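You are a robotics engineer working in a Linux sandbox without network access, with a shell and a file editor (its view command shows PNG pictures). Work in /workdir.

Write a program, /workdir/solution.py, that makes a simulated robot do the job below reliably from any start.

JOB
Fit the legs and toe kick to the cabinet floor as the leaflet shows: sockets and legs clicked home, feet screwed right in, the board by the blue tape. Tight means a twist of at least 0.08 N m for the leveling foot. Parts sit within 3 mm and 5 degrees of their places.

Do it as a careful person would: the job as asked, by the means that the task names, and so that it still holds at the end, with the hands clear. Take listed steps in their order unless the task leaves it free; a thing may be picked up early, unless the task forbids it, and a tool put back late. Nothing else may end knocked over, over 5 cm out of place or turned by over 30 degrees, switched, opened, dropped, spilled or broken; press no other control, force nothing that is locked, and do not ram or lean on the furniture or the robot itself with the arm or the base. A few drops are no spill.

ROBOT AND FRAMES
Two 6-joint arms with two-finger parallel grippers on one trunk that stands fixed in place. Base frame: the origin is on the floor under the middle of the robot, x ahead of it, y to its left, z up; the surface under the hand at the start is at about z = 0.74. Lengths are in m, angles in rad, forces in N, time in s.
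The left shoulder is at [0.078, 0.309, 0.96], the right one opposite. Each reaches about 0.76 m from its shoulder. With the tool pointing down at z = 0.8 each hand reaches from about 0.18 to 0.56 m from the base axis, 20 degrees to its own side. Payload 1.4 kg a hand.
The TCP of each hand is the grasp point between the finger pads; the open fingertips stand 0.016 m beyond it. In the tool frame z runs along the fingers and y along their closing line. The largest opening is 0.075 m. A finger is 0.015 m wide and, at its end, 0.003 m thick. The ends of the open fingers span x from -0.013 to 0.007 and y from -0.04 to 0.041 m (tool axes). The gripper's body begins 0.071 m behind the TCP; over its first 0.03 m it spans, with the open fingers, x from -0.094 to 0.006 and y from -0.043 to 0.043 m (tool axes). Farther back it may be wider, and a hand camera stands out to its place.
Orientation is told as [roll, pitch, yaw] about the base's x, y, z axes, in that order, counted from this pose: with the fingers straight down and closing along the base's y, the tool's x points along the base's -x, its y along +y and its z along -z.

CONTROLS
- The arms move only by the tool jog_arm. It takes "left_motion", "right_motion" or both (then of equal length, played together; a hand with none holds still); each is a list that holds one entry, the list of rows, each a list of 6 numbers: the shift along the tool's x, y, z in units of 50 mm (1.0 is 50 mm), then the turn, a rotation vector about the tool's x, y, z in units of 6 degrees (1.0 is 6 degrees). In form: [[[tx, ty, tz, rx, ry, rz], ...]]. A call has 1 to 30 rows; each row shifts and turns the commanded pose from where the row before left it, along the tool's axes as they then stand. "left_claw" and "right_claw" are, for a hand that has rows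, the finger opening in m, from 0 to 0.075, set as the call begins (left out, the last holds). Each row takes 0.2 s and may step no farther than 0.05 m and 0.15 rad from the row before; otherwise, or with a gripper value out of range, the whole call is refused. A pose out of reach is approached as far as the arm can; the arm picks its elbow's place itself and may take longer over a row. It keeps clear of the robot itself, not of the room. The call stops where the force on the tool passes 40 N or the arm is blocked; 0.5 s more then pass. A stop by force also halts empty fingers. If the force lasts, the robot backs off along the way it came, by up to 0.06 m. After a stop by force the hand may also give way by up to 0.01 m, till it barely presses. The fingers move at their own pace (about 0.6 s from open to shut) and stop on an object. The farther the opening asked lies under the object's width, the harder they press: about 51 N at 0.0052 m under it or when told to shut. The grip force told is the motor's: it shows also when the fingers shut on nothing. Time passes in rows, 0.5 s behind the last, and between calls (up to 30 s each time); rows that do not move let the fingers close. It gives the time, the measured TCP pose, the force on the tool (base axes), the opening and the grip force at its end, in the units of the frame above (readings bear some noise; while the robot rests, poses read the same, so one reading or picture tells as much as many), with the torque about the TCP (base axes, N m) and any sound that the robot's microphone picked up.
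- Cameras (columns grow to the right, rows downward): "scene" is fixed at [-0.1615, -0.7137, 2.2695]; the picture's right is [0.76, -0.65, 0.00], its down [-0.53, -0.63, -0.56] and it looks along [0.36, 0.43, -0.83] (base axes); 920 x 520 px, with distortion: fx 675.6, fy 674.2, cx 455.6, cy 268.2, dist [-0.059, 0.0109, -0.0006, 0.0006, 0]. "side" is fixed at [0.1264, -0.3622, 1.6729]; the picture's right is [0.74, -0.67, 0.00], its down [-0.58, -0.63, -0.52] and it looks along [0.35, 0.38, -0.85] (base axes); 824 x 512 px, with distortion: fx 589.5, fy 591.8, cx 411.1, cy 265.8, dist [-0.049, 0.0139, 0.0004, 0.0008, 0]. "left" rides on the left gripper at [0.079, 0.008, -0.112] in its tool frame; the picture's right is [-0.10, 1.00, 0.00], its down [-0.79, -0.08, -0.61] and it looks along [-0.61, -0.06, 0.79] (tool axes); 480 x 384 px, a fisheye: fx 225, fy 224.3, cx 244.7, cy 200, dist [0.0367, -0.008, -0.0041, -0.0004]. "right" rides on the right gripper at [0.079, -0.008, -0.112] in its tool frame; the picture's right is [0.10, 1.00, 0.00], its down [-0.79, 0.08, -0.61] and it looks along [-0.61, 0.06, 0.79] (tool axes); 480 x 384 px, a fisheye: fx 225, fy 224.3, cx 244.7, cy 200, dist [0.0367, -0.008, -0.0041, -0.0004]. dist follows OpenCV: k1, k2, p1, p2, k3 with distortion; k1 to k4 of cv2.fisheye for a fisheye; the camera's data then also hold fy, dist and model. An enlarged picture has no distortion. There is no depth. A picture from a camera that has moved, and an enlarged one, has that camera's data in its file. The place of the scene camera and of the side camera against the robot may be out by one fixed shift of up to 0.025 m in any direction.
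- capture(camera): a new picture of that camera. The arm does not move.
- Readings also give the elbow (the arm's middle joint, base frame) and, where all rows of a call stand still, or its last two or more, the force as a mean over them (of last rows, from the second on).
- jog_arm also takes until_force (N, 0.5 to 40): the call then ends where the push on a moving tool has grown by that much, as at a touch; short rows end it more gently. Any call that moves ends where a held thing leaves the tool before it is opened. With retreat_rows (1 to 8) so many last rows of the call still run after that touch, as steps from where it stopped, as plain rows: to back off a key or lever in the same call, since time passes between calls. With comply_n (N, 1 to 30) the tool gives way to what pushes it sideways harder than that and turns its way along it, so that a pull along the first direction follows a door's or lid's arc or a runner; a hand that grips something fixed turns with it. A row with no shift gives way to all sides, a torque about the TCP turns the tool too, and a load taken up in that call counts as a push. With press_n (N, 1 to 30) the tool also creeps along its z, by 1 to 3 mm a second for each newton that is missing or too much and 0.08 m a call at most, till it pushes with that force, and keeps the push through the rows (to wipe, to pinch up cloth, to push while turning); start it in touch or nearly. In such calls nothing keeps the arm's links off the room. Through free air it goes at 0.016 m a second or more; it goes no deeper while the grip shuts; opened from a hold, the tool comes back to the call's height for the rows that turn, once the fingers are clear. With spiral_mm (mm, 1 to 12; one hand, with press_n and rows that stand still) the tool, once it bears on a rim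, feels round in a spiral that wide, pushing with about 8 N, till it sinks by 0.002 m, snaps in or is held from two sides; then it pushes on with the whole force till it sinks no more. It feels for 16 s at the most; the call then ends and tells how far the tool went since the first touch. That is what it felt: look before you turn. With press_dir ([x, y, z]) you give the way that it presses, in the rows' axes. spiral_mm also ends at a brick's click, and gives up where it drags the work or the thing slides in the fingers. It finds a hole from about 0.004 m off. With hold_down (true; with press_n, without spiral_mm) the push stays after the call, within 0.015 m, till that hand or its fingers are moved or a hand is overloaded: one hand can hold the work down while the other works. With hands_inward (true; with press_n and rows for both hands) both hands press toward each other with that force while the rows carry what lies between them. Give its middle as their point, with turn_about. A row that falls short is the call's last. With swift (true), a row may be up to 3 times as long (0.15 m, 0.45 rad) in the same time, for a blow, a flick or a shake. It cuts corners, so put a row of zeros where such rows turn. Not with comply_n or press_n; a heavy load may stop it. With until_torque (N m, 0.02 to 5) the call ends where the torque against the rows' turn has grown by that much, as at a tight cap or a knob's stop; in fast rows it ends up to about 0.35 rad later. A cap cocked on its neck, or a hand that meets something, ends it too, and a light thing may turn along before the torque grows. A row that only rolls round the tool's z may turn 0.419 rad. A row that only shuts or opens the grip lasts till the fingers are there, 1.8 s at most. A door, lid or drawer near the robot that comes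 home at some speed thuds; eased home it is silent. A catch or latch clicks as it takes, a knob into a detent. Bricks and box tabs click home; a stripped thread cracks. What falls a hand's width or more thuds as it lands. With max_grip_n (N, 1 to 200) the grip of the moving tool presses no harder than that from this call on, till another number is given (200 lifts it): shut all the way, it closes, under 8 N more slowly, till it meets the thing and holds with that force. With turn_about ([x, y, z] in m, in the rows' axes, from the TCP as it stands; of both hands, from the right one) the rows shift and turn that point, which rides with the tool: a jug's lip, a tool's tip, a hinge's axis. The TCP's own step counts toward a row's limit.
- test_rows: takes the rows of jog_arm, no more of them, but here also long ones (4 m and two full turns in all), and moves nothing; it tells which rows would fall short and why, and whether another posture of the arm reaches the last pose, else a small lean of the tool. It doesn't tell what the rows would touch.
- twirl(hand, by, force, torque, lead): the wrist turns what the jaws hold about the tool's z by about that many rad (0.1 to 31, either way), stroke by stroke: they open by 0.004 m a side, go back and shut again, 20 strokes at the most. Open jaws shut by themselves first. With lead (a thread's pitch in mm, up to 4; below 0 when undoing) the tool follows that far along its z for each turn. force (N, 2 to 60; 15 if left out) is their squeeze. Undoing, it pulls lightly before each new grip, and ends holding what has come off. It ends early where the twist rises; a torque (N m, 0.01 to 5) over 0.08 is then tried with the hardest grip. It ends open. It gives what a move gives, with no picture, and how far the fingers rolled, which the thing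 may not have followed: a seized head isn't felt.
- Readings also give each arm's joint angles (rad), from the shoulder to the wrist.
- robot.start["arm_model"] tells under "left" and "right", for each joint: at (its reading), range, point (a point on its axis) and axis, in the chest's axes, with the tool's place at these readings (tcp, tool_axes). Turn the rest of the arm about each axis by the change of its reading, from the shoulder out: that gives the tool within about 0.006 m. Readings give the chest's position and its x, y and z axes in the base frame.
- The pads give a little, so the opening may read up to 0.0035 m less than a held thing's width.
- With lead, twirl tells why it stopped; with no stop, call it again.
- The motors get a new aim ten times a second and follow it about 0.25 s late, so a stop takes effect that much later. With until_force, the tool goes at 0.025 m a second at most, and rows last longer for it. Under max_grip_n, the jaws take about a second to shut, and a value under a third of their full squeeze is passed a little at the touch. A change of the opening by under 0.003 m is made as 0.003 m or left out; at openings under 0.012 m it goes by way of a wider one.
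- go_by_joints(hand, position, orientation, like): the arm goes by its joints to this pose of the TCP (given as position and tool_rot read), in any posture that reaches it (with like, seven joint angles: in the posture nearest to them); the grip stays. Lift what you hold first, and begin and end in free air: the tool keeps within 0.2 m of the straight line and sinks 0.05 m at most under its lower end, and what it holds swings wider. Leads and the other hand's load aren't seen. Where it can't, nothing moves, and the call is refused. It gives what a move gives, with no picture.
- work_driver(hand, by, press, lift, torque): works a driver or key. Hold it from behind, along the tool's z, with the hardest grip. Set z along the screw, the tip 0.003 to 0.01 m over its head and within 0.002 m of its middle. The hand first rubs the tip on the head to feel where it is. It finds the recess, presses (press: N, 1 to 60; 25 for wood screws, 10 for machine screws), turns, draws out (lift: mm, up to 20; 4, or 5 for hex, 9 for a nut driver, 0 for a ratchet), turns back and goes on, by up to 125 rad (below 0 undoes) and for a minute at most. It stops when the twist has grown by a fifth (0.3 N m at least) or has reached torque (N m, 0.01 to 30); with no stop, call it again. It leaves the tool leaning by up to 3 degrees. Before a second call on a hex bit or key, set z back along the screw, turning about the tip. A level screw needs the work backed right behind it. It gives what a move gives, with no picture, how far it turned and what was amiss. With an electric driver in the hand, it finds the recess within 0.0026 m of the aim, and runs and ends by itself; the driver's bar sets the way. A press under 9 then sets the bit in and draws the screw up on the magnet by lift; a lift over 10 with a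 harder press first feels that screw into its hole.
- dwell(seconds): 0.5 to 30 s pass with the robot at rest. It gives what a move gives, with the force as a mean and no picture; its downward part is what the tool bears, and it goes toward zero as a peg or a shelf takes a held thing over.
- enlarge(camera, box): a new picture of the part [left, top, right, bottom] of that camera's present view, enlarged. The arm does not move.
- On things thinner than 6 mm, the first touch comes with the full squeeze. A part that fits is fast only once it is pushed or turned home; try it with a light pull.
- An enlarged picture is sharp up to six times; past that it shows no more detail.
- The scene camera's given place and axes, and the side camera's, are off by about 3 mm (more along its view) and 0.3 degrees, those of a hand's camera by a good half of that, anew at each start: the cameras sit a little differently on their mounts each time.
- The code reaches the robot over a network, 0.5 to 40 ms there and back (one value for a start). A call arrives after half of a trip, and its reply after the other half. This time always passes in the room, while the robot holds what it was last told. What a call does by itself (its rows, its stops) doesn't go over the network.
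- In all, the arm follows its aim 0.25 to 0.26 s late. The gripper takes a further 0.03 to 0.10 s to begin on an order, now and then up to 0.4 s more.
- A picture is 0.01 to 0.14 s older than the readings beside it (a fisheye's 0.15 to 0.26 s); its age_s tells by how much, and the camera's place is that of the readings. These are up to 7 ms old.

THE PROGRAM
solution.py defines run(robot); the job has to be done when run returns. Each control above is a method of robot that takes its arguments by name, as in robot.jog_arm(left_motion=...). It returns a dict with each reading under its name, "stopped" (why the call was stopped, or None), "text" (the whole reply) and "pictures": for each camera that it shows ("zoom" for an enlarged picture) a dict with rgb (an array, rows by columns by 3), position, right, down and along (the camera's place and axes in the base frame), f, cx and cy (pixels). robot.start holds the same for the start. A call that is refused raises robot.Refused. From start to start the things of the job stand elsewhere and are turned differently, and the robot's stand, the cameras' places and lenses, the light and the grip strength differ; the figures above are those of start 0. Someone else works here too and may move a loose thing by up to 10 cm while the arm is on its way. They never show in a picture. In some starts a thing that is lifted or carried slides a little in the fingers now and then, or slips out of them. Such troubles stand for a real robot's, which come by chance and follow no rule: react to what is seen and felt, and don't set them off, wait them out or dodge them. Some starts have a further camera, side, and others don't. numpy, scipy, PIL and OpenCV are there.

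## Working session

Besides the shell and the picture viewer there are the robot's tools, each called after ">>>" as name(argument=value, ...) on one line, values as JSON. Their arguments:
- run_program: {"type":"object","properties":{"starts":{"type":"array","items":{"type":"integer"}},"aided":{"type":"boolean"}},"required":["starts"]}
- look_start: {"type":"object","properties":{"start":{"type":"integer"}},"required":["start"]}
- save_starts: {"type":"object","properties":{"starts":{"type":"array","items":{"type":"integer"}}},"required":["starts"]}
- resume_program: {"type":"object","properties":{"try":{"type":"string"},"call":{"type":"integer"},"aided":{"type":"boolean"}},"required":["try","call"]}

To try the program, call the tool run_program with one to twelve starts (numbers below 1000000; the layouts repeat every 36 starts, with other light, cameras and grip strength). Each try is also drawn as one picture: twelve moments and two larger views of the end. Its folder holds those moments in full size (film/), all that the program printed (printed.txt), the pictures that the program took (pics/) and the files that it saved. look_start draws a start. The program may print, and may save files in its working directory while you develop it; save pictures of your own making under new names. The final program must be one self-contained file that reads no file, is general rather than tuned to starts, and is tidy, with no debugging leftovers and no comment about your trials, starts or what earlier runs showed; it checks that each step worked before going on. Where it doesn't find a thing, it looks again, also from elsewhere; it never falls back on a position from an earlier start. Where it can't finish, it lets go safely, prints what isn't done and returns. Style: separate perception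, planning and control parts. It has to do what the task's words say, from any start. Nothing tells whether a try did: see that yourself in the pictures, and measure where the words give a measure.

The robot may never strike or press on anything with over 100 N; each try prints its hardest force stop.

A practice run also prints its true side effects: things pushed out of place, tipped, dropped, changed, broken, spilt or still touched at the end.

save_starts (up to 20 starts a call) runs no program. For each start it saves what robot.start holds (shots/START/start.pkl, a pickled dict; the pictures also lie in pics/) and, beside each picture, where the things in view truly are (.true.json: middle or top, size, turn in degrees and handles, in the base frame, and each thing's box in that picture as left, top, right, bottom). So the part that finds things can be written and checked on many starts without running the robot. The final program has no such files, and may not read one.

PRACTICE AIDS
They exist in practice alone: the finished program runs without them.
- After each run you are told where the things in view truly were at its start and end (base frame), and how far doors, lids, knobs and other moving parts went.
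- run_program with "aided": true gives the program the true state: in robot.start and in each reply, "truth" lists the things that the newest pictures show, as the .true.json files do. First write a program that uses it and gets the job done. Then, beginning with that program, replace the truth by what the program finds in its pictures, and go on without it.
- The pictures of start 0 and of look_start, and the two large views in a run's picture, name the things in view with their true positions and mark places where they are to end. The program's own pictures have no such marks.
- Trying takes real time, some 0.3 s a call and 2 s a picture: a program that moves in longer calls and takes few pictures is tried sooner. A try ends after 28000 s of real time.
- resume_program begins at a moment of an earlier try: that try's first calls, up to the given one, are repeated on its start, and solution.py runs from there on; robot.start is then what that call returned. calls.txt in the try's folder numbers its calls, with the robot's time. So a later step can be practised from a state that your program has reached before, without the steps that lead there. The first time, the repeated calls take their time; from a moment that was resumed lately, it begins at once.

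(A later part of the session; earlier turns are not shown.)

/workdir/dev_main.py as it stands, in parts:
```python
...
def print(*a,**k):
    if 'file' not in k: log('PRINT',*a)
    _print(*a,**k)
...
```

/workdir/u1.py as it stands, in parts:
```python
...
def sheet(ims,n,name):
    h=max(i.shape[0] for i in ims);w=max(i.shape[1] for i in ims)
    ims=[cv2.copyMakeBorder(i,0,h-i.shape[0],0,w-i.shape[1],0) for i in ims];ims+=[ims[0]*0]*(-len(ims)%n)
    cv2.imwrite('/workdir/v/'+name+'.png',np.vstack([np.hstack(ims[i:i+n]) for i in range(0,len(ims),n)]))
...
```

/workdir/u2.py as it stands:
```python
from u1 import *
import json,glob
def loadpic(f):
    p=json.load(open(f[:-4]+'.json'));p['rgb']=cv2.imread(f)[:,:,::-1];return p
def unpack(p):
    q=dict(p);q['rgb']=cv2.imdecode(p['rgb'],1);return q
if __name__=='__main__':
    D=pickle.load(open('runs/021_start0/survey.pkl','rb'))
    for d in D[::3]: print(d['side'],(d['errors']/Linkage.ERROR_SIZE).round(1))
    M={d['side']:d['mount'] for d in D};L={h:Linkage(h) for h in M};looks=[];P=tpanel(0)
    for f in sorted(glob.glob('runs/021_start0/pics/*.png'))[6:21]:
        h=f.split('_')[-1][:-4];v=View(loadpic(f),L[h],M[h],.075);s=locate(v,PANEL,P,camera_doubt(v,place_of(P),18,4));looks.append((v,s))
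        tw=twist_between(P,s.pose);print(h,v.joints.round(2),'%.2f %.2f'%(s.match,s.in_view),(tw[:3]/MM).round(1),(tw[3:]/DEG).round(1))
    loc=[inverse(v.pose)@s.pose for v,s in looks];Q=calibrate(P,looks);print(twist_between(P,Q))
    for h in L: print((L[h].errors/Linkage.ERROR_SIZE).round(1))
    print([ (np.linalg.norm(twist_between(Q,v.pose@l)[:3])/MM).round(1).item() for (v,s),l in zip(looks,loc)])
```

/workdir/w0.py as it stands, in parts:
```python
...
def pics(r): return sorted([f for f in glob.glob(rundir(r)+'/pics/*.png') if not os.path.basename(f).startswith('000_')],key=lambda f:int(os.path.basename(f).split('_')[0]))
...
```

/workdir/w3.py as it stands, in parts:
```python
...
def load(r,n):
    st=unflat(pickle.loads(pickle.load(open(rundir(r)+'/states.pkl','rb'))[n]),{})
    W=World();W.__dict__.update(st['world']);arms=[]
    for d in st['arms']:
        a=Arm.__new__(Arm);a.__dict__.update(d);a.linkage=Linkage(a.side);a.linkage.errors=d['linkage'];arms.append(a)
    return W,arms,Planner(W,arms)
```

```bash
cd /workdir; cat > x44.py <<'E'
import pickle,glob,numpy as np
for f in sorted(glob.glob('runs/044_*/trials.pkl')):
    R=pickle.load(open(f,'rb'));print(f[5:16],' '.join('%.1f/%s/%s'%(r['at'][0]*1e3,'-' if r['miss'] is None else '%.1f'%(r['miss'][0]*1e3),r['truth'][0][0][0] if r['truth'][0] else '?') for r in R))
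E
python x44.py; grep -n "def locate_board" -A22 src/b_see.py; grep -n "^def locate(" -B2 -A50 src/b_see.py
```

```text
044_start36 1.3/1.2/1.5 -1.2/0.1/1.9 0.5/-0.3/3.0 1.2/1.9/4.0 0.3/-0.2/2.9 0.7/1.1/2.0 -0.0/1.1/2.0 0.7/0.8/1.9 -0.1/0.4/1.9
044_start37 0.1/-/-0.2 -0.1/0.6/-0.2 0.4/0.1/1.8 0.5/-/1.8 0.8/-/1.8 0.8/0.4/1.8 1.2/0.5/1.8 1.5/1.3/0.8 1.1/-/1.8
044_start38 0.1/-0.3/-0.6 -1.6/1.1/1.6 -1.8/1.5/2.6 -3.5/1.3/1.6 -4.5/0.9/1.6 -4.7/1.1/1.6 -3.1/1.4/1.6 -3.2/0.4/0.6 -3.5/1.0/0.6
044_start39 1.3/-/3.4 1.7/-/3.4 1.3/-/3.4 2.7/-/3.4 0.2/-/3.4 0.3/2.5/3.1 -0.9/-/1.4 -1.4/1.3/1.1 -0.6/-/2.4
044_start40 -1.0/0.1/-0.6 -2.5/0.9/1.3 -1.7/1.6/1.9 -1.5/1.1/1.4 -3.0/1.5/2.4 -2.4/-/2.4 -1.4/-/2.4 -1.7/-/2.4 -1.8/1.8/2.8
044_start41 0.9/2.6/4.0 6.4/2.4/3.0 2.0/2.1/3.0 3.1/0.9/2.0 2.3/1.6/2.0 2.9/-/2.0 3.3/1.6/2.0 3.7/1.0/2.0 2.9/1.4/2.0
044_start42 -3.0/-0.5/-1.2 -1.1/0.4/-0.1 -3.0/0.8/0.9 -1.8/0.9/0.9 -1.4/1.3/1.9 -3.0/0.6/0.9 -3.6/-0.6/-2.1 -2.7/0.5/-0.1 -1.6/1.1/1.9
044_start47 0.9/0.6/0.7 0.2/0.7/0.8 -0.1/0.8/0.8 -1.0/0.2/-0.2 -0.8/0.2/-0.2 -0.3/0.5/-0.2 -1.7/-0.5/-1.3 -1.2/0.7/-0.2 -1.5/-0.4/-1.2
044_start54 0.4/0.7/2.8 -0.1/1.5/1.8 -0.5/1.5/1.8 -0.8/1.4/1.8 -0.6/1.5/1.8 1.0/1.3/1.8 1.7/2.2/3.8 1.1/1.5/1.8 0.2/1.1/1.8
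251:def locate_board(view, guess, covariance, others):
252-    """Like locate; but since some of the board's long edges fit in many places, a middling fit is tried anew from round about."""
253-    best, random = locate(view, BOARD, guess, covariance, others), np.random.default_rng(0)
254-    for twist in random.multivariate_normal(np.zeros(6), 2 * covariance, 6):
255-        if best.match < 0.85:
256-            start = search(view, BOARD, moved(guess, twist, apply(guess, BOARD.middle)), covariance, others, rounds=9)[0]
257-            other = refine(view, BOARD, start, guess, covariance, others)
258-            best = other if other.match > best.match + 0.05 else best
259-    return best
260-
261-
262-def carried(lever):
263-    """The matrix that takes a twist about one point to the same twist about a point that lies the lever away."""
264-    matrix = np.eye(6)
265-    matrix[:3, 3:] = np.cross(np.eye(3), lever).T
266-    return matrix
267-
268-
269-def pivot_doubt(lever, millimetres, degrees, frame=np.eye(4)):
270-    """Covariance of a thing's twist when it may shift, and turn about a pivot from which it lies the lever away."""
271-    return carried(lever) @ doubt(millimetres, degrees, frame) @ carried(lever).T
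272-
273-
239-
240-
241:def locate(view, shape, guess, covariance, others=()):
242-    """Where a thing is that should be near the guess."""
243-    starts = [search(view, shape, guess, covariance, others)[0], guess]
244-    sightings = [refine(view, shape, starts[0], guess, covariance, others)]
245-    if sightings[0].detail < 0.97 if shape.flat else sightings[0].match < 0.85:
246-        starts[0] = search(view, shape, guess, 2 * covariance, others, rounds=9, count=1200)[0]
247-        sightings += [refine(view, shape, start, guess, covariance, others) for start in starts]
248-    return max(sightings, key=lambda sighting: (sighting.match + sighting.detail) * min(sighting.in_view, 0.5) ** 0.3)
249-
250-
251-def locate_board(view, guess, covariance, others):
252-    """Like locate; but since some of the board's long edges fit in many places, a middling fit is tried anew from round about."""
253-    best, random = locate(view, BOARD, guess, covariance, others), np.random.default_rng(0)
254-    for twist in random.multivariate_normal(np.zeros(6), 2 * covariance, 6):
255-        if best.match < 0.85:
256-            start = search(view, BOARD, moved(guess, twist, apply(guess, BOARD.middle)), covariance, others, rounds=9)[0]
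257-            other = refine(view, BOARD, start, guess, covariance, others)
258-            best = other if other.match > best.match + 0.05 else best
259-    return best
260-
261-
262-def carried(lever):
263-    """The matrix that takes a twist about one point to the same twist about a point that lies the lever away."""
264-    matrix = np.eye(6)
265-    matrix[:3, 3:] = np.cross(np.eye(3), lever).T
266-    return matrix
267-
268-
269-def pivot_doubt(lever, millimetres, degrees, frame=np.eye(4)):
270-    """Covariance of a thing's twist when it may shift, and turn about a pivot from which it lies the lever away."""
271-    return carried(lever) @ doubt(millimetres, degrees, frame) @ carried(lever).T
272-
273-
274-def camera_doubt(view, point, millimetres, degrees):
275-    """Covariance of a thing's seeming twist about a point, when the camera's own pose is in doubt."""
276-    return pivot_doubt(point - view.eye, millimetres, degrees)
277-
278-
279-def from_above(view, image, xs, ys, height):
280-    """The image laid out on a level grid, and the mask of the cells that the view shows."""
281-    pixels = view.project(np.stack(np.broadcast_arrays(xs[None], ys[:, None], height), -1))
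282-    return sample(image, pixels), sample(view.open, pixels)
283-
284-
285-def guess_panel(view, count=4):
286-    """The likeliest poses of a bright oblong with a blue strip on it."""
287-    cell = 6 * MM
288-    xs, ys = np.arange(-0.05, 0.95, cell), np.arange(-0.6, 0.8, cell)
289-    log, shown = from_above(view, view.log, xs, ys, PANEL_Z)
290-    bright, blue = log[..., 2], log[..., 2] - log[..., 0]
291-    bright = np.tanh(3 * (bright - np.percentile(bright[shown > 0], 95) + 0.4)) * shown
```

```bash
cd /workdir; grep -n "seated" runs/044_start39/log.txt; awk '/seated/{f=1} f' runs/044_start39/log.txt | head -60 | cut -c1-200; cat w0.py
```

```text
256: 281  419.1 CHECKPOINT seated
 281  419.1 CHECKPOINT seated
 283  420.4       see #136 cabinet floor m1.00 d1.00 v0.38 [1.0 1.1 -0.1][0.0 -0.2 0.1]
 284  420.4       see #137 cabinet floor m0.99 d0.95 v0.55 [1.9 0.8 -1.9][0.3 0.2 0.0]
 284  420.4       see #137 board m0.88 d0.77 v0.56 [-0.6 -0.1 -0.6][0.2 -0.1 -0.1]
 285  420.4       see #138 cabinet floor m1.00 d1.00 v0.36 [-2.0 -0.9 1.8][-0.3 -0.2 -0.0]
 285  420.4       see #138 board m0.87 d0.87 v0.26 [0.0 0.2 -0.6][-0.1 0.3 -0.0]
 285  420.4     gauge_held_board > [3.4 2.0 1.0][-1.1 0.1 -0.0] F[-5.  2. -3.] T:board[4.2 118.9 54.0] t1 y0
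 293  431.7       see #140 cabinet floor m0.79 d0.79 v0.68 [2.0 0.8 -1.9][0.3 0.2 0.0]
 293  431.7       see #140 board m0.59 d0.52 v0.57 [-1.7 -0.1 -0.2][0.1 -1.2 -0.0]
 294  431.7       see #141 cabinet floor m0.71 d0.71 v0.49 [-2.0 0.3 1.5][-0.2 -0.2 0.0]
 294  431.7       see #141 board m0.76 d0.59 v0.53 [4.5 0.2 0.1][-0.4 6.9 -0.1]
 295  431.7 TRIAL (1.6, 2.5, 0.5, 0) [1.3 3.0 -1.3][0.0 0.2 -0.0] ([(3.1, 117.4, 53.0, 0)], [(13.0, 20, 1, 0, 28), (13.0, 20, 1, 0, 1)]) -> None ([(3.4, 123.4, 51.0, 12)], [(12.0, 22, 8, 0, 28), (12.0
 297  438.3     grip > w 11.9
 298  439.8     grip > w 11.7
 300  441.1       see #143 cabinet floor m1.00 d1.00 v0.37 [-0.1 -0.3 0.8][-0.1 -0.0 -0.0]
 301  441.1       see #144 cabinet floor m0.98 d0.95 v0.56 [2.1 -0.0 -2.2][0.3 0.2 -0.0]
 301  441.1       see #144 board m0.88 d0.79 v0.56 [0.4 -1.0 -0.7][0.2 -0.1 0.1]
 302  441.1       see #145 cabinet floor m1.00 d1.00 v0.37 [-2.2 -0.0 2.1][-0.3 -0.1 0.0]
 302  441.1       see #145 board m0.98 d0.98 v0.25 [-0.4 -1.6 1.2][-0.2 0.5 -0.2]
 302  441.1     gauge_held_board > [1.2 0.6 0.7][-0.4 0.5 -0.0] F[-2.  1. -3.] T:board[2.1 117.0 54.0] t0 y0
 310  453.1       see #147 cabinet floor m0.81 d0.81 v0.67 [2.2 -0.0 -2.1][0.3 0.2 -0.0]
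 310  453.1       see #147 board m0.58 d0.50 v0.57 [-1.8 -0.0 -0.2][0.1 -1.4 -0.0]
 311  453.1       see #148 cabinet floor m0.70 d0.70 v0.50 [-2.0 0.4 1.6][-0.1 -0.2 0.0]
 311  453.1       see #148 board m0.72 d0.59 v0.51 [4.5 0.2 0.1][-0.4 6.9 -0.1]
 312  453.1 TRIAL (1.6, 2.5, 0, 0) [1.7 2.6 -1.2][-0.2 0.1 -0.1] ([(3.1, 117.4, 53.0, 0)], [(13.0, 20, 1, 0, 28), (13.0, 20, 1, 0, 0)]) -> None ([(3.4, 123.4, 51.0, 12)], [(12.0, 22, 8, 0, 28), (12.0,
 314  459.8     grip > w 11.9
 315  461.3     grip > w 11.7
 317  462.7       see #150 cabinet floor m1.00 d1.00 v0.37 [-0.5 -0.7 0.2][-0.1 0.0 -0.0]
 318  462.7       see #151 cabinet floor m0.98 d0.95 v0.56 [2.5 0.3 -1.9][0.3 0.1 0.0]
 318  462.7       see #151 board m0.85 d0.78 v0.56 [0.5 -2.1 -1.1][0.4 -0.4 0.1]
 319  462.7       see #152 cabinet floor m1.00 d1.00 v0.37 [-2.6 -0.4 1.9][-0.3 -0.1 -0.0]
 319  462.7       see #152 board m1.00 d1.00 v0.26 [-0.5 -1.5 0.8][-0.3 0.5 -0.2]
 319  462.7     gauge_held_board > [1.6 0.5 0.6][0.0 0.3 0.0] F[-4.  2. -3.] T:board[3.1 117.0 54.0] t0 y0
 327  475.0       see #154 cabinet floor m0.80 d0.80 v0.67 [2.6 0.3 -1.8][0.2 0.1 0.0]
 327  475.0       see #154 board m0.58 d0.49 v0.57 [-1.7 0.2 -0.2][0.1 -1.3 -0.0]
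 328  475.0       see #155 cabinet floor m0.70 d0.70 v0.50 [-2.6 0.1 1.3][-0.2 -0.1 -0.0]
 328  475.0       see #155 board m0.83 d0.67 v0.51 [4.5 0.2 0.1][-0.4 7.0 -0.1]
 329  475.0 TRIAL (1.0, 2.5, 0.5, 0) [1.3 2.6 -0.8][0.2 0.1 -0.1] ([(3.1, 117.4, 53.0, 1)], [(13.0, 20, 2, 0, 28), (13.0, 20, 1, 0, 0)]) -> None ([(3.4, 123.4, 51.0, 12)], [(13.0, 22, 8, 0, 28), (12.0
 331  481.5     grip > w 11.9
 332  483.1     grip > w 11.7
 334  484.4       see #157 cabinet floor m1.00 d1.00 v0.37 [0.3 -0.0 0.6][-0.1 -0.0 0.1]
 335  484.4       see #158 cabinet floor m0.99 d0.95 v0.56 [2.3 -0.1 -1.9][0.2 0.2 -0.0]
 335  484.4       see #158 board m0.88 d0.74 v0.56 [0.0 -1.8 -1.0][0.5 -0.7 0.2]
 336  484.4       see #159 cabinet floor m1.00 d1.00 v0.37 [-2.3 0.1 1.9][-0.2 -0.1 0.0]
 336  484.4       see #159 board m0.97 d0.97 v0.26 [-0.1 -0.5 0.4][-0.0 0.5 -0.1]
 336  484.4     gauge_held_board > [1.5 1.5 1.3][0.2 0.6 -0.0] F[-4.  2. -3.] T:board[2.1 117.0 54.0] t1 y0
 344  495.5       see #161 cabinet floor m0.80 d0.80 v0.69 [2.3 -0.0 -1.9][0.2 0.1 -0.0]
 344  495.5       see #161 board m0.59 d0.51 v0.59 [-1.5 -0.2 -0.2][0.1 -1.1 -0.0]
 345  495.5       see #162 cabinet floor m0.69 d0.69 v0.50 [-2.7 0.0 1.4][-0.2 -0.1 -0.0]
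 345  495.5       see #162 board m0.55 d0.47 v0.56 [4.8 0.2 0.1][-0.4 6.9 -0.1]
 346  495.5 TRIAL (1.6, 1.5, 0.5, 0) [2.7 2.0 -0.5][-0.3 0.3 -0.2] ([(3.1, 117.4, 53.0, 0)], [(13.0, 20, 1, 0, 28), (13.0, 20, 1, 0, 0)]) -> None ([(3.4, 123.4, 51.0, 12)], [(13.0, 22, 8, 0, 28), (12.
 348  502.2     grip > w 11.9
 349  503.7     grip > w 11.7
 351  505.1       see #164 cabinet floor m1.00 d1.00 v0.36 [0.3 -0.4 1.3][-0.1 -0.1 -0.0]
 352  505.1       see #165 cabinet floor m0.98 d0.92 v0.56 [2.4 0.3 -2.5][0.3 0.2 0.1]
 352  505.1       see #165 board m0.86 d0.73 v0.57 [1.8 -0.9 -0.0][0.2 -0.5 0.3]
 353  505.1       see #166 cabinet floor m1.00 d1.00 v0.36 [-2.4 -0.3 2.6][-0.3 -0.2 -0.1]
 353  505.1       see #166 board m0.83 d0.83 v0.25 [-1.2 -2.6 2.6][-0.2 -0.0 -0.1]
 353  505.1     gauge_held_board > [1.0 0.4 -0.9][0.6 0.3 0.4] F[ 1. -0. -3.] T:board[2.0 115.1 53.0] t1 y1
 361  517.1       see #168 cabinet floor m0.82 d0.82 v0.69 [2.4 0.4 -2.6][0.3 0.2 0.0]
from u2 import *
import os
SHAPES={s.name:s for s in (CLIP_RING,CLIP_CHANNEL,PANEL,SOCKET,LEG,FOOT,CLIP,BOARD,LEAFLET,RACK,ROBOT_BEAM,HAND,LINK)}
def rundir(r): return sorted(glob.glob('/workdir/runs/%s*'%r),key=len)[0]
def pics(r): return sorted([f for f in glob.glob(rundir(r)+'/pics/*.png') if not os.path.basename(f).startswith('000_')],key=lambda f:int(os.path.basename(f).split('_')[0]))
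def views(r): return pickle.load(open(rundir(r)+'/views.pkl','rb'))
def remake(r,d):
    L=Linkage(d['side']);L.errors=d['errors'];v=View(loadpic(pics(r)[d['pic']-1]),L,d['mount'],d['width'])
    return v,SHAPES[d['shape']],[Thing(SHAPES[n],p) for n,p in d['others']]
def show(r,ks,n=3,name='a',size=400):
    V=views(r);ims=[]
    for k in ks:
        ds=[d for d in V if d['pic']==k]
        if ds:
            X=[(remake(r,d),d) for d in ds];v=X[0][0][0];im=draw(v,[(x[1],d['pose'],x[2]) for x,d in X],size/v.size[1])
        else: im=cv2.imread(pics(r)[k-1]);im=cv2.resize(im,None,fx=size/im.shape[0],fy=size/im.shape[0],interpolation=cv2.INTER_AREA)
        cv2.putText(im,str(k),(5,20),0,.7,(0,0,255),2);ims.append(im)
    sheet(ims,n,name)
if __name__=='__main__':
    import sys;show(sys.argv[1],eval(sys.argv[2]),*map(eval,sys.argv[3:4]),size=int(sys.argv[4]) if len(sys.argv)>4 else 400)
```

```bash
cd /workdir; for s in 36 41 46 51 54 64; do echo "== $s"; grep -E "SKEW|PINCH|SPOILT|take_board" runs/044_start$s/log.txt | cut -c13-150 | head -11; done
```

```text
== 36
take_board left board@[668.9 138.6 784.0]/0 c9.7 lean20 al20 final 12
SKEW 27 along -2
PINCH 8 0 w 19.8 18.0 hand [1.6 -4.6 6.3] board [(784, 2)] [(786, 5)] F [-0. -3. -4.]
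PINCH 22 0.3 w 18.0 18.3 hand [-1.7 0.4 8.6] board [(784, 4)] [(787, 2)] F [-0.  0. -4.]
PINCH 14 0 w 18.9 16.7 hand [0.2 -5.1 5.9] board [(784, 0)] [(785, 5)] F [ 0.  2. -3.]
PINCH 30 0.3 w 17.7 17.7 hand [-0.9 -2.6 4.3] board [(784, 5)] [(785, 5)] F [  1. -11.  -6.]
PINCH 14 0.3 w 21.1 19.8 hand [-1.2 -0.0 3.8] board [(784, 2)] [(787, 3)] F [-1. -6. -5.]
PINCH 14 0.15 w 20.1 18.6 hand [1.0 -2.6 6.4] board [(784, 1)] [(786, 3)] F [-1. -3. -5.]
PINCH 8 0.25 w 20.1 19.5 hand [0.5 0.5 6.4] board [(784, 2)] [(787, 2)] F [-0. -3. -4.]
PINCH 22 0.15 w 18.0 17.7 hand [0.4 -3.8 4.8] board [(784, 5)] [(786, 5)] F [-1. -6. -5.]
== 41
take_board left board@[668.8 116.3 783.6]/0 c6.2 lean20 al20 final 12
SKEW 24 along -2
PINCH 14 0.15 w 18.4 18.0 hand [-1.6 -0.7 4.1] board [(784, 5)] [(784, 5)] F [ 0. -4. -8.]
PINCH 8 0.25 w 19.4 18.4 hand [-1.8 -0.0 3.3] board [(784, 5)] [(788, 6)] F [ 0. -1. -5.]
PINCH 22 0.15 w 18.4 18.0 hand [-0.5 -0.3 3.1] board [(784, 5)] [(784, 5)] F [ 1.  4. -8.]
PINCH 14 0.3 w 19.1 18.7 hand [-0.7 -0.5 7.1] board [(784, 5)] [(789, 5)] F [-0. -5. -5.]
PINCH 30 0.3 w 18.4 18.4 hand [-2.4 1.4 3.9] board [(784, 5)] [(785, 5)] F [ 0. -7. -9.]
PINCH 8 0 w 19.4 18.0 hand [0.3 -1.0 4.4] board [(784, 5)] [(786, 5)] F [ 1.  3. -5.]
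PINCH 22 0.3 w 16.6 17.3 hand [-1.1 2.4 7.8] board [(784, 5)] [(785, 3)] F [ 1. -2. -6.]
PINCH 14 0 w 19.4 18.4 hand [0.3 -1.6 4.4] board [(784, 5)] [(785, 5)] F [ 0.  1. -6.]
== 46
take_board right board@[671.1 19.0 783.9]/0 c15.6 lean40 al40 final 12
SKEW 30 along 67
PINCH 8 0 w 24.4 20.2 hand [-3.0 -3.4 7.4] board [(784, 0)] [(784, 3)] F [-1.  3. -2.]
PINCH 8 0.25 w 24.4 22.4 hand [-0.3 -0.4 7.7] board [(784, 2)] [(787, 2)] F [-0. -2. -4.]
PINCH 14 0 w 23.7 20.3 hand [-1.0 -5.6 6.5] board [(784, 1)] [(786, 5)] F [-2.  5. -3.]
PINCH 30 0.3 w 20.0 20.0 hand [2.3 -2.3 7.3] board [(784, 5)] [(785, 5)] F [-3.  3. -5.]
PINCH 22 0.15 w 20.5 19.2 hand [1.6 -4.2 5.3] board [(784, 4)] [(785, 5)] F [ 1. -6. -5.]
PINCH 22 0.3 w 20.7 20.4 hand [3.4 -1.2 6.9] board [(784, 3)] [(785, 3)] F [-2.  1. -5.]
PINCH 14 0.15 w 24.4 21.5 hand [1.1 -2.7 4.5] board [(784, 2)] [(784, 5)] F [-1. -2. -7.]
PINCH 14 0.3 w 24.4 22.4 hand [2.1 -0.7 6.3] board [(784, 1)] [(785, 3)] F [ 0. -4. -5.]
take_board right board@[671.8 24.9 783.0]/0 c15.3 lean40 al40 final 20
== 51
take_board left board@[673.0 166.8 783.8]/0 c13.7 lean20 al20 final 12
SKEW 27 along -2
PINCH 14 0 w 21.1 18.2 hand [2.5 -7.5 2.9] board [(784, 2)] [(784, 5)] F [-0. -1. -5.]
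PINCH 22 0.15 w 18.5 17.9 hand [-0.2 -6.1 5.2] board [(784, 5)] [(785, 5)] F [-0. -6. -5.]
PINCH 14 0.15 w 21.3 19.5 hand [-0.2 -4.2 4.7] board [(784, 2)] [(786, 4)] F [ 0. -1. -4.]
PINCH 30 0.3 w 17.7 17.9 hand [-1.3 -4.2 4.9] board [(784, 5)] [(784, 4)] F [-0. -9. -6.]
PINCH 8 0 w 21.1 17.7 hand [2.8 -7.3 6.9] board [(784, 3)] [(784, 4)] F [-1. -4. -2.]
PINCH 14 0.3 w 19.8 15.9 hand [1.1 0.9 14.0] board [(784, 0)] [(784, 5)] F [-0. -2. -3.]
PINCH 22 0.3 w 19.2 19.0 hand [0.4 -5.1 2.8] board [(784, 5)] [(784, 5)] F [-0. -5. -6.]
PINCH 8 0.25 w 22.1 19.5 hand [1.2 1.4 9.0] board [(784, 0)] [(784, 5)] F [ 0.  0. -0.]
take_board left board@[672.6 160.7 784.4]/1 c13.6 lean20 al20 final 20
== 54
take_board left board@[667.6 119.1 783.9]/0 c7.1 lean20 al20 final 12
SKEW 24 along -32
PINCH 8 0 w 18.2 13.8 hand [1.4 0.3 11.0] board [(784, 2)] [(784, 1)] F [-0.  2. -0.]
PINCH 22 0.15 w 17.2 17.2 hand [-0.7 -3.0 5.4] board [(784, 5)] [(786, 5)] F [ 2.  6. -5.]
PINCH 30 0.3 w 16.7 16.8 hand [-1.8 -2.6 7.5] board [(784, 5)] [(787, 6)] F [ 2.  1. -6.]
PINCH 14 0 w 18.7 17.3 hand [-2.1 -3.0 1.6] board [(784, 3)] [(785, 5)] F [ 1. -2. -7.]
PINCH 14 0.15 w 18.9 17.0 hand [0.5 -4.5 7.1] board [(784, 3)] [(789, 6)] F [ 0. -6. -3.]
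take_board left board@[668.6 120.4 783.1]/0 c6.9 lean20 al20 final 20
SKEW 24 along -32
== 64
take_board left board@[673.3 121.7 783.9]/0 c11.1 lean20 al20 final 12
SKEW 30 along -2
PINCH 14 0 w 21.8 19.0 hand [2.9 -8.2 2.3] board [(784, 1)] [(784, 5)] F [ 0. -1. -4.]
PINCH 30 0.3 w 19.0 19.0 hand [-1.2 -0.7 4.3] board [(784, 3)] [(785, 1)] F [-0. -8. -6.]
PINCH 14 0.15 w 21.1 18.7 hand [0.2 -5.2 3.2] board [(784, 2)] [(784, 5)] F [-0. -1. -4.]
PINCH 22 0.15 w 19.4 18.4 hand [0.5 -3.5 3.8] board [(784, 1)] [(784, 2)] F [-1. -4. -4.]
PINCH 8 0.25 w 20.1 15.6 hand [3.4 0.6 9.7] board [(784, 0)] [(784, 4)] F [0. 5. 2.]
PINCH 8 0 w 22.4 19.4 hand [2.3 -6.2 5.6] board [(784, 3)] [(784, 5)] F [-1. -2. -3.]
PINCH 14 0.3 w 23.5 22.1 hand [-1.3 -1.7 2.9] board [(784, 1)] [(784, 2)] F [ 0. -3. -5.]
PINCH 22 0.3 w 19.7 20.1 hand [0.3 -1.3 6.9] board [(784, 5)] [(784, 3)] F [-0. -5. -5.]
take_board left board@[672.4 112.9 785.2]/1 c11.1 lean20 al20 final 20
```

```bash
cd /workdir; grep -n "def take_board" -A32 src_bak9/f_fit.py; cat x30.py; python - <<'E'
import json
t=json.load(open('shots/0/pics/000_side.true.json'))
print([x for x in t['things'] if 'board' in x['name'] or 'floor' in x['name']], t.keys())
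E
```

```text
270:    def take_board(self, move, pinch):
271-        """Pinch the board, let it swing into line with the fingers as it rises out of its stand, and only then grip it hard.
272-
273-        From above the board shows poorly, so the hand finds its way by the panel.
274-        """
275-        arm, board = move.arm, move.thing
276-        local = inverse(self.world.panel.pose) @ board.pose
277-
278-        def measure(again):
279-            self.scout.match_panel(arm, arm.view())
280-            board.pose = self.world.panel.pose @ local
281-
282-        self.close_in(arm, board, pinch, BOARD_OPENING, measure)
283-        way, inward = [arm.pose], -self.world.panel.pose[:3, 1]
284-        arm.grip(30)
285-        self.world.loose.remove(board)
286-        arm.load = Load(board, inverse(move.grasp), move.width)
287-        for rise in np.arange(0, 97, 6) * MM:
288-            if rise < 40 * MM or arm.width > move.width + 1 * MM:
289-                way.append(self.planner.above(arm, shift(*0.6 * max(rise - 30 * MM, 0) * inward) @ way[0], rise))
290-                arm.steer(way[-1], step=3 * MM, rest=1)
291-        arm.grip()
292-        if arm.width > move.width + 3 * MM:
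293-            any(arm.steer(pose, step=3 * MM, until_force=6) for pose in way[::-1])
294-            self.let_go(arm, BOARD_OPENING)
295-            raise Setback("the board did not come out of its stand")
296-        self.check_hold(arm)
297-        if abs(move.grasp[0, 3]) > 20 * MM:  # off its middle, the board may have tipped in the fingers
298-            self.scout.gauge_held_board(arm, self.scout.watch_board(arm), tip=6)
299-
300-    def insert_board(self, arm):
301-        """Slide the board down into both channels; it arrives with its foot swung away from the legs."""
302-        lean = self.planner.board_lean(arm)
import pickle,sys
from sol import *
np.set_printoptions(precision=1,suppress=True,linewidth=200)
r,a,b=sys.argv[1],int(sys.argv[2]),int(sys.argv[3])
for n,side,aim,k,rep,fn in pickle.load(open('runs/%s/calls.pkl'%r,'rb')):
    if a<=n<=b:
        print(n,side,fn,np.array(rep[side+'_position'])/MM,np.array(rep[side+'_tool_rot'])/DEG,'F',np.array(rep[side+'_force']),'T',np.array(rep[side+'_wrist_torque'])*10,'w%.1f'%(rep[side+'_width']/MM),'q',np.array(rep[side+'_joint angles'])[[0,1,3,4,5,6]]/DEG,str(rep.get('stopped') or '')[15:50],rep.get('heard') or '')
[{'name': 'cabinet floor', 'centre': [0.462, 0.115, 0.749], 'size': [0.41, 0.27, 0.018], 'yaw': -92.0, 'tilt': 0, 'foot_top_z': [0.74, 0.758], 'box': [248, 160, 504, 343]}, {'name': 'toe kick board', 'centre': [0.667, 0.138, 0.784], 'size': [0.41, 0.012, 0.088], 'yaw': -90.0, 'tilt': 0, 'foot_top_z': [0.74, 0.828], 'box': [373, 111, 530, 267]}] dict_keys(['time_s', 'things'])
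```

```bash
cd /workdir; grep -vE "see #" runs/044_start64/log.txt | awk '/PINCH 22 0.3/{f=1} f' | cut -c1-150 | head -50
```

```text
 376  629.5 PINCH 22 0.3 w 19.7 20.1 hand [0.3 -1.3 6.9] board [(784, 5)] [(784, 3)] F [-0. -5. -5.]
 387  645.0     close_in > [-0.0 0.0 -1.0][0.3 0.4 0.2]
 388  649.0     grip > w 23.8
 389  654.0       ! 18 (left hand): the held thing left the tool; the commanded  | None 
 390  655.6     grip > w 0.0
 393  660.2     grip > w 0.0
 393  660.2 PRINT Setback: the board slipped out of the hand.
 393  660.2 back_off left
 395  661.7 back_off right
 397  663.4 check_panel
 399  669.2     check_panel > [453.0 115.9 758.3]-91.1
 399  669.2 CHECKPOINT board
 399  669.2 find_board
 403  676.3     post_watcher > [396.6 3.2 325.0]
 405  676.3     find_board > [1.7 217.9 -18.1][0.6 -0.1 0.5] T:board[0.2 217.0 26.0] t0 y1
 405  676.3 take_board left board@[672.4 112.9 785.2]/1 c11.1 lean20 al20 final 20
 405  676.3 SKEW 27 along -32
 410  689.2     close_in > [0.7 0.5 1.5][0.1 -0.0 0.2]
 411  693.7     grip > w 19.0
 413  701.3     grip > w 17.0
 418  709.5       ! 3 (left hand): the held thing left the tool; the commanded p | None 
 419  711.0     grip > w 0.0
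 419  711.0 PRINT Setback: the board slipped out of the hand.
 419  711.0 back_off left
 421  712.5 back_off right
 423  714.0 check_panel
 425  718.8     check_panel > [453.0 115.8 758.2]-91.1
 425  718.8 CHECKPOINT board
 425  718.8 find_board
 429  725.8     post_watcher > [395.9 1.9 327.3]
 431  725.8     find_board > [-4.2 218.3 -18.3][0.5 -0.1 0.5] T:board[-5.8 217.9 26.0] t0 y1
 431  725.8 take_board left board@[672.9 118.5 784.7]/1 c11.1 lean20 al20 final 30
 431  725.8 SKEW 30 along -2
 436  738.7     close_in > [0.4 0.2 0.3][-0.2 -0.1 0.4]
 437  742.1     grip > w 20.4
 439  750.0     grip > w 17.3
 441  754.2       ! 5 (left hand): the held thing left the tool; the commanded p | None 
 442  755.8     grip > w 0.0
 442  755.8 PRINT Setback: the board slipped out of the hand.
 442  755.8 back_off left
 444  757.2 back_off right
 446  758.7 check_panel
 448  763.8     check_panel > [452.2 116.3 758.1]-91.1
 448  763.8 CHECKPOINT board
 448  763.8 find_board
 452  776.5     post_watcher > [393.9 0.5 325.2]
 454  776.5     find_board > [7.9 246.1 1.0][-4.3 0.5 0.7] T:board[1.1 283.1 23.0] t30 y0
 454  776.5 take_board left board@[703.9 105.3 803.9]/4 c19.2 lean40 al40 final 12
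 454  776.5 SKEW 39 along -38
 465  795.5     close_in > [0.0 -0.8 1.6][-0.0 0.1 -0.1]
```

```bash
cd /workdir; python x30.py 044_start64 410 419 | cut -c1-190; python x30.py 044_start64 436 442 | cut -c1-190; grep -n "take_board" runs/039_start28/log.txt runs/039_start10/log.txt runs/039_start5/log.txt | cut -c1-150;  python x30.py 039_start28 255 272 | cut -c1-190;
```

```text
411 left grip [664.9 143.7 822.5] [-25.2  21.1  83.6] F [0.1 1.3 4.6] T [1.3 3.  0.4] w19.0 q [ 5.6 68.8 44.6 40.1 70.7 98.6]  
412 left bear [667.7 145.4 846.8] [-25.8  20.1  83.3] F [-8.7 -0.4 -5. ] T [ 0.   2.9 -1.8] w17.7 q [ 5.6 67.8 40.8 44.4 71.5 98.1]  
413 left grip [667.6 145.7 847.7] [-26.2  20.1  83.1] F [-2.3  0.  -3.1] T [ 0.2  4.1 -3.1] w17.0 q [ 5.6 67.3 41.7 43.8 71.5 97.9]  
414 left glide [664.2 145.6 851.4] [-25.9  19.9  82.9] F [-3.7 -0.8 -5.2] T [ 0.8  3.9 -3.7] w16.0 q [ 5.7 66.2 42.8 44.1 71.6 97.6]  
415 left glide [662.6 145.4 861.3] [-26.5  19.5  83.1] F [ 3.9 -2.1 -4.5] T [ 0.3  4.8 -3.1] w15.6 q [ 5.8 63.9 45.2 43.3 72.1 98. ]  
416 left glide [659.4 147.2 869.2] [-26.8  19.2  83.4] F [ 3.9 -2.  -4.3] T [ 0.8  3.6 -3.5] w15.0 q [ 5.8 61.6 47.8 42.6 72.5 98.2]  
417 left glide [658.7 149.6 878.9] [-27.6  19.1  83.9] F [ 1.1 -2.1 -3.4] T [ 0.8  3.1 -2.4] w14.6 q [ 5.7 59.5 50.  41.6 72.9 98.7]  
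418 left glide [672.2 149.2 899. ] [-32.3  19.8  83.8] F [ 0.5  0.2 -0.7] T [-0.1  0.   0.2] w0.0 q [  5.7  58.   50.9  37.5  73.1 100.4] 3 (left hand): the held thing left  
419 left grip [672.2 149.2 899. ] [-32.3  19.8  83.8] F [0.4 0.1 0.1] T [ 0.2 -0.4 -0.2] w0.0 q [  5.7  57.9  50.9  37.5  73.1 100.4]  
437 left grip [663.5 121.3 819.2] [-27.7  21.1  82.9] F [-1.2  1.   4.2] T [ 2.1  5.4 -0.7] w20.4 q [  8.   66.5  51.1  32.7  71.8 101.1]  
438 left bear [662.4 125.  837.6] [-26.8  19.6  84.4] F [-7.6 -0.6 -5.9] T [-0.4  5.  -0.2] w17.3 q [  8.1  64.5  49.8  36.8  73.8 101.5]  
439 left grip [662.4 125.  837.7] [-26.8  19.6  84.4] F [-8.  -0.6 -6.3] T [ 0.   5.2 -0.4] w17.3 q [  8.1  64.5  49.8  36.8  73.8 101.4]  
440 left glide [664.1 123.6 848.5] [-28.3  19.4  83.1] F [-5.6  0.5 -5.7] T [ 0.1  5.9 -1. ] w17.7 q [  8.2  63.5  49.8  36.6  73.7 100.7]  
441 left glide [697.5 121.  894.4] [-41.2  19.4  79.6] F [ 1.5 -0.3  0.1] T [ 0.  -0.1 -0.1] w0.0 q [  8.1  60.9  51.   25.6  73.9 101.3] 5 (left hand): the held thing left  
442 left grip [697.5 121.1 894.4] [-41.2  19.4  79.6] F [1.2 0.3 0.8] T [ 0.6 -0.2 -0.4] w0.0 q [  8.1  60.9  51.   25.6  73.9 101.3]  
runs/039_start28/log.txt:181: 255  451.3 take_board left board@[670.8 122.5 784.0]/0 c10.5 lean20 al20 final
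runs/039_start28/log.txt:204: 283  494.0 take_board left board@[686.0 92.7 783.9]/0 c11.4 lean20 al20 final
runs/039_start10/log.txt:187: 239  384.5 take_board right board@[671.5 18.9 783.9]/0 c10.8 lean40 al40 final
runs/039_start10/log.txt:207: 266  440.0 take_board right board@[689.6 24.6 784.3]/0 c14.5 lean40 al40 final
runs/039_start10/log.txt:221: 281  474.1 take_board right board@[690.5 23.1 784.1]/0 c14.3 lean40 al40 final
runs/039_start10/log.txt:235: 296  508.6 take_board right board@[689.9 22.5 784.2]/0 c14.3 lean40 al40 final
runs/039_start5/log.txt:176: 242  391.2 take_board left board@[669.4 117.8 783.8]/0 c6.3 lean20 al20 final
runs/039_start5/log.txt:244: 350  552.9 take_board left board@[604.2 129.6 784.0]/0 c3.2 lean20 al20 final
runs/039_start5/log.txt:253: 359  569.5 take_board left board@[606.4 118.8 784.0]/0 c2.9 lean20 al20 final
256 left travel [668.3 125.3 851.2] [-28.9  18.4  82.5] F [-6.5  0.3  0.5] T [ 0.7 -0.3  0. ] w59.5 q [ 8.1 64.5 47.1 38.  74.3 99.7]  
258 left steer [671.  125.8 822.9] [-29.3  19.1  82.9] F [-2.6 -0.3  1.1] T [0.4 0.3 0.2] w59.5 q [  8.   66.6  49.8  32.6  73.8 100.4]  
260 left steer [666.2 126.9 818.6] [-28.9  19.4  82.9] F [ 0.4 -0.6 -0.4] T [0.1 0.3 0.1] w59.5 q [  7.8  65.7  52.6  31.1  73.5 100.4]  
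262 left steer [670.  126.9 825.3] [-29.6  19.4  82.7] F [-0.1  0.3 -0.1] T [0.4 0.2 0. ] w59.5 q [  7.8  65.8  51.1  31.8  73.5 100.4]  
264 left steer [669.1 126.8 823.2] [-29.3  19.4  82.8] F [0.5 0.2 0.9] T [0.5 0.  0.2] w59.5 q [  7.8  66.   51.1  31.9  73.4 100.4]  
266 left grip [663.  124.1 820.7] [-27.5  21.1  83.2] F [2.4 0.3 3.5] T [ 1.8  5.9 -1. ] w19.8 q [  7.8  66.1  51.4  33.1  71.9 101. ]  
267 left glide [663.4 124.  821.1] [-27.6  20.8  83.3] F [2.2 0.5 3.5] T [-0.5  7.4 -1.1] w19.8 q [  7.9  66.1  51.3  33.1  72.2 101. ]  
268 left glide [664.6 127.3 822.7] [-27.   19.2  84. ] F [-6.7 -0.7 -3. ] T [-2.2  6.4  0.7] w19.6 q [  7.9  66.4  49.6  35.2  73.9 100.7]  
269 left glide [665.1 127.5 824.2] [-27.8  18.7  83.9] F [-3.5 -2.3 -7. ] T [-2.4  6.4  0.9] w19.6 q [  8.   65.5  51.1  33.9  74.4 100.7]  
270 left glide [663.6 131.  835.2] [-27.2  18.6  83.1] F [-0.2 -2.  -4. ] T [-0.5  5.4  2.1] w18.1 q [ 7.6 65.3 48.6 37.4 73.8 99.4]  
271 left glide [663.3 130.1 840.4] [-27.5  18.4  83.3] F [-5.8 -0.2 -6.2] T [-0.6  5.2  2.5] w17.7 q [ 7.8 64.4 49.2 37.5 74.2 99.7]  
272 left glide [670.4 129.2 852.5] [-28.5  19.2  84. ] F [-10.7   1.1  -5.2] T [-1.2  5.8  2.6] w17.9 q [  7.7  64.5  46.9  38.2  74.  101. ]  
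```

```bash
cd /workdir; grep -E "see #|post_watcher|insert_board" runs/044_start41/log.txt | awk '/insert_board/{f=1} f' | head -12 | cut -c1-120; grep -E "see #|post_watcher|insert_board" runs/044_start36/log.txt | awk '/insert_board/{f=1} f' | head -12 | cut -c1-120
```

```text
 395  642.5 insert_board left
 398  649.4     post_watcher > [241.9 -315.6 206.0]
 399  649.4       see #186 cabinet floor m1.00 d1.00 v0.35 [0.3 -2.5 0.0][-0.4 0.1 -0.2]
 400  649.4       see #187 cabinet floor m1.00 d0.90 v0.65 [0.5 2.2 1.9][0.9 0.2 -0.2]
 400  649.4       see #187 board m0.69 d0.66 v0.84 [1.9 1.2 -3.0][-0.1 -1.3 -0.0]
 401  649.4       see #188 cabinet floor m1.00 d1.00 v0.35 [-0.5 -2.4 -2.3][-0.8 -0.0 0.2]
 401  649.4       see #188 board m1.00 d1.00 v0.24 [-1.2 -0.1 0.2][-0.0 -0.5 -0.2]
 406  659.2     post_watcher > [396.3 0.3 326.9]
 407  659.2       see #190 cabinet floor m1.00 d1.00 v0.34 [0.5 1.1 -0.3][-0.2 0.2 0.2]
 408  659.2       see #191 cabinet floor m0.95 d0.91 v0.72 [-0.9 1.4 -2.0][-0.0 -0.3 0.2]
 408  659.2       see #191 board m0.82 d0.76 v0.76 [-0.0 0.7 0.4][-0.3 1.1 -0.1]
 409  659.2       see #192 cabinet floor m1.00 d1.00 v0.34 [0.9 -1.2 2.2][-0.2 0.1 -0.2]
 378  609.2 insert_board left
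 381  617.9     post_watcher > [1.7 -294.0 250.5]
 382  617.9       see #168 cabinet floor m1.00 d1.00 v0.36 [1.3 -2.4 1.7][-0.3 -0.1 -0.1]
 383  617.9       see #169 cabinet floor m0.99 d0.99 v0.39 [-0.9 5.9 2.9][0.9 0.3 -0.2]
 383  617.9       see #169 board m0.67 d0.67 v0.81 [3.9 -1.1 -7.9][3.0 -0.1 0.3]
 384  617.9       see #170 cabinet floor m1.00 d1.00 v0.37 [0.9 -6.0 -3.0][-0.9 -0.4 0.1]
 384  617.9       see #170 board m1.00 d1.00 v0.28 [-1.3 -0.5 0.5][0.1 -0.1 0.2]
 389  628.2     post_watcher > [395.3 2.6 328.1]
 390  628.2       see #172 cabinet floor m0.99 d0.99 v0.46 [0.7 1.7 1.7][-0.4 -0.3 0.2]
 391  628.2       see #173 cabinet floor m0.95 d0.86 v0.71 [-2.9 1.0 -4.1][0.0 0.3 0.1]
 391  628.2       see #173 board m0.86 d0.72 v0.75 [-0.3 1.5 0.4][-0.3 -0.3 -0.0]
 392  628.2       see #174 cabinet floor m0.99 d0.99 v0.46 [2.9 -0.8 4.0][-0.2 -0.3 -0.1]
```

```bash
cd /workdir; python - <<'E'
from w0 import *
a=cv2.imread(pics('044_start41')[186]);b=cv2.imread(pics('044_start41')[190])
sheet([cv2.resize(x,None,fx=700/x.shape[0],fy=700/x.shape[0],interpolation=cv2.INTER_CUBIC) for x in (a,b)],2,'a')
E
```

```text
(no output)
```

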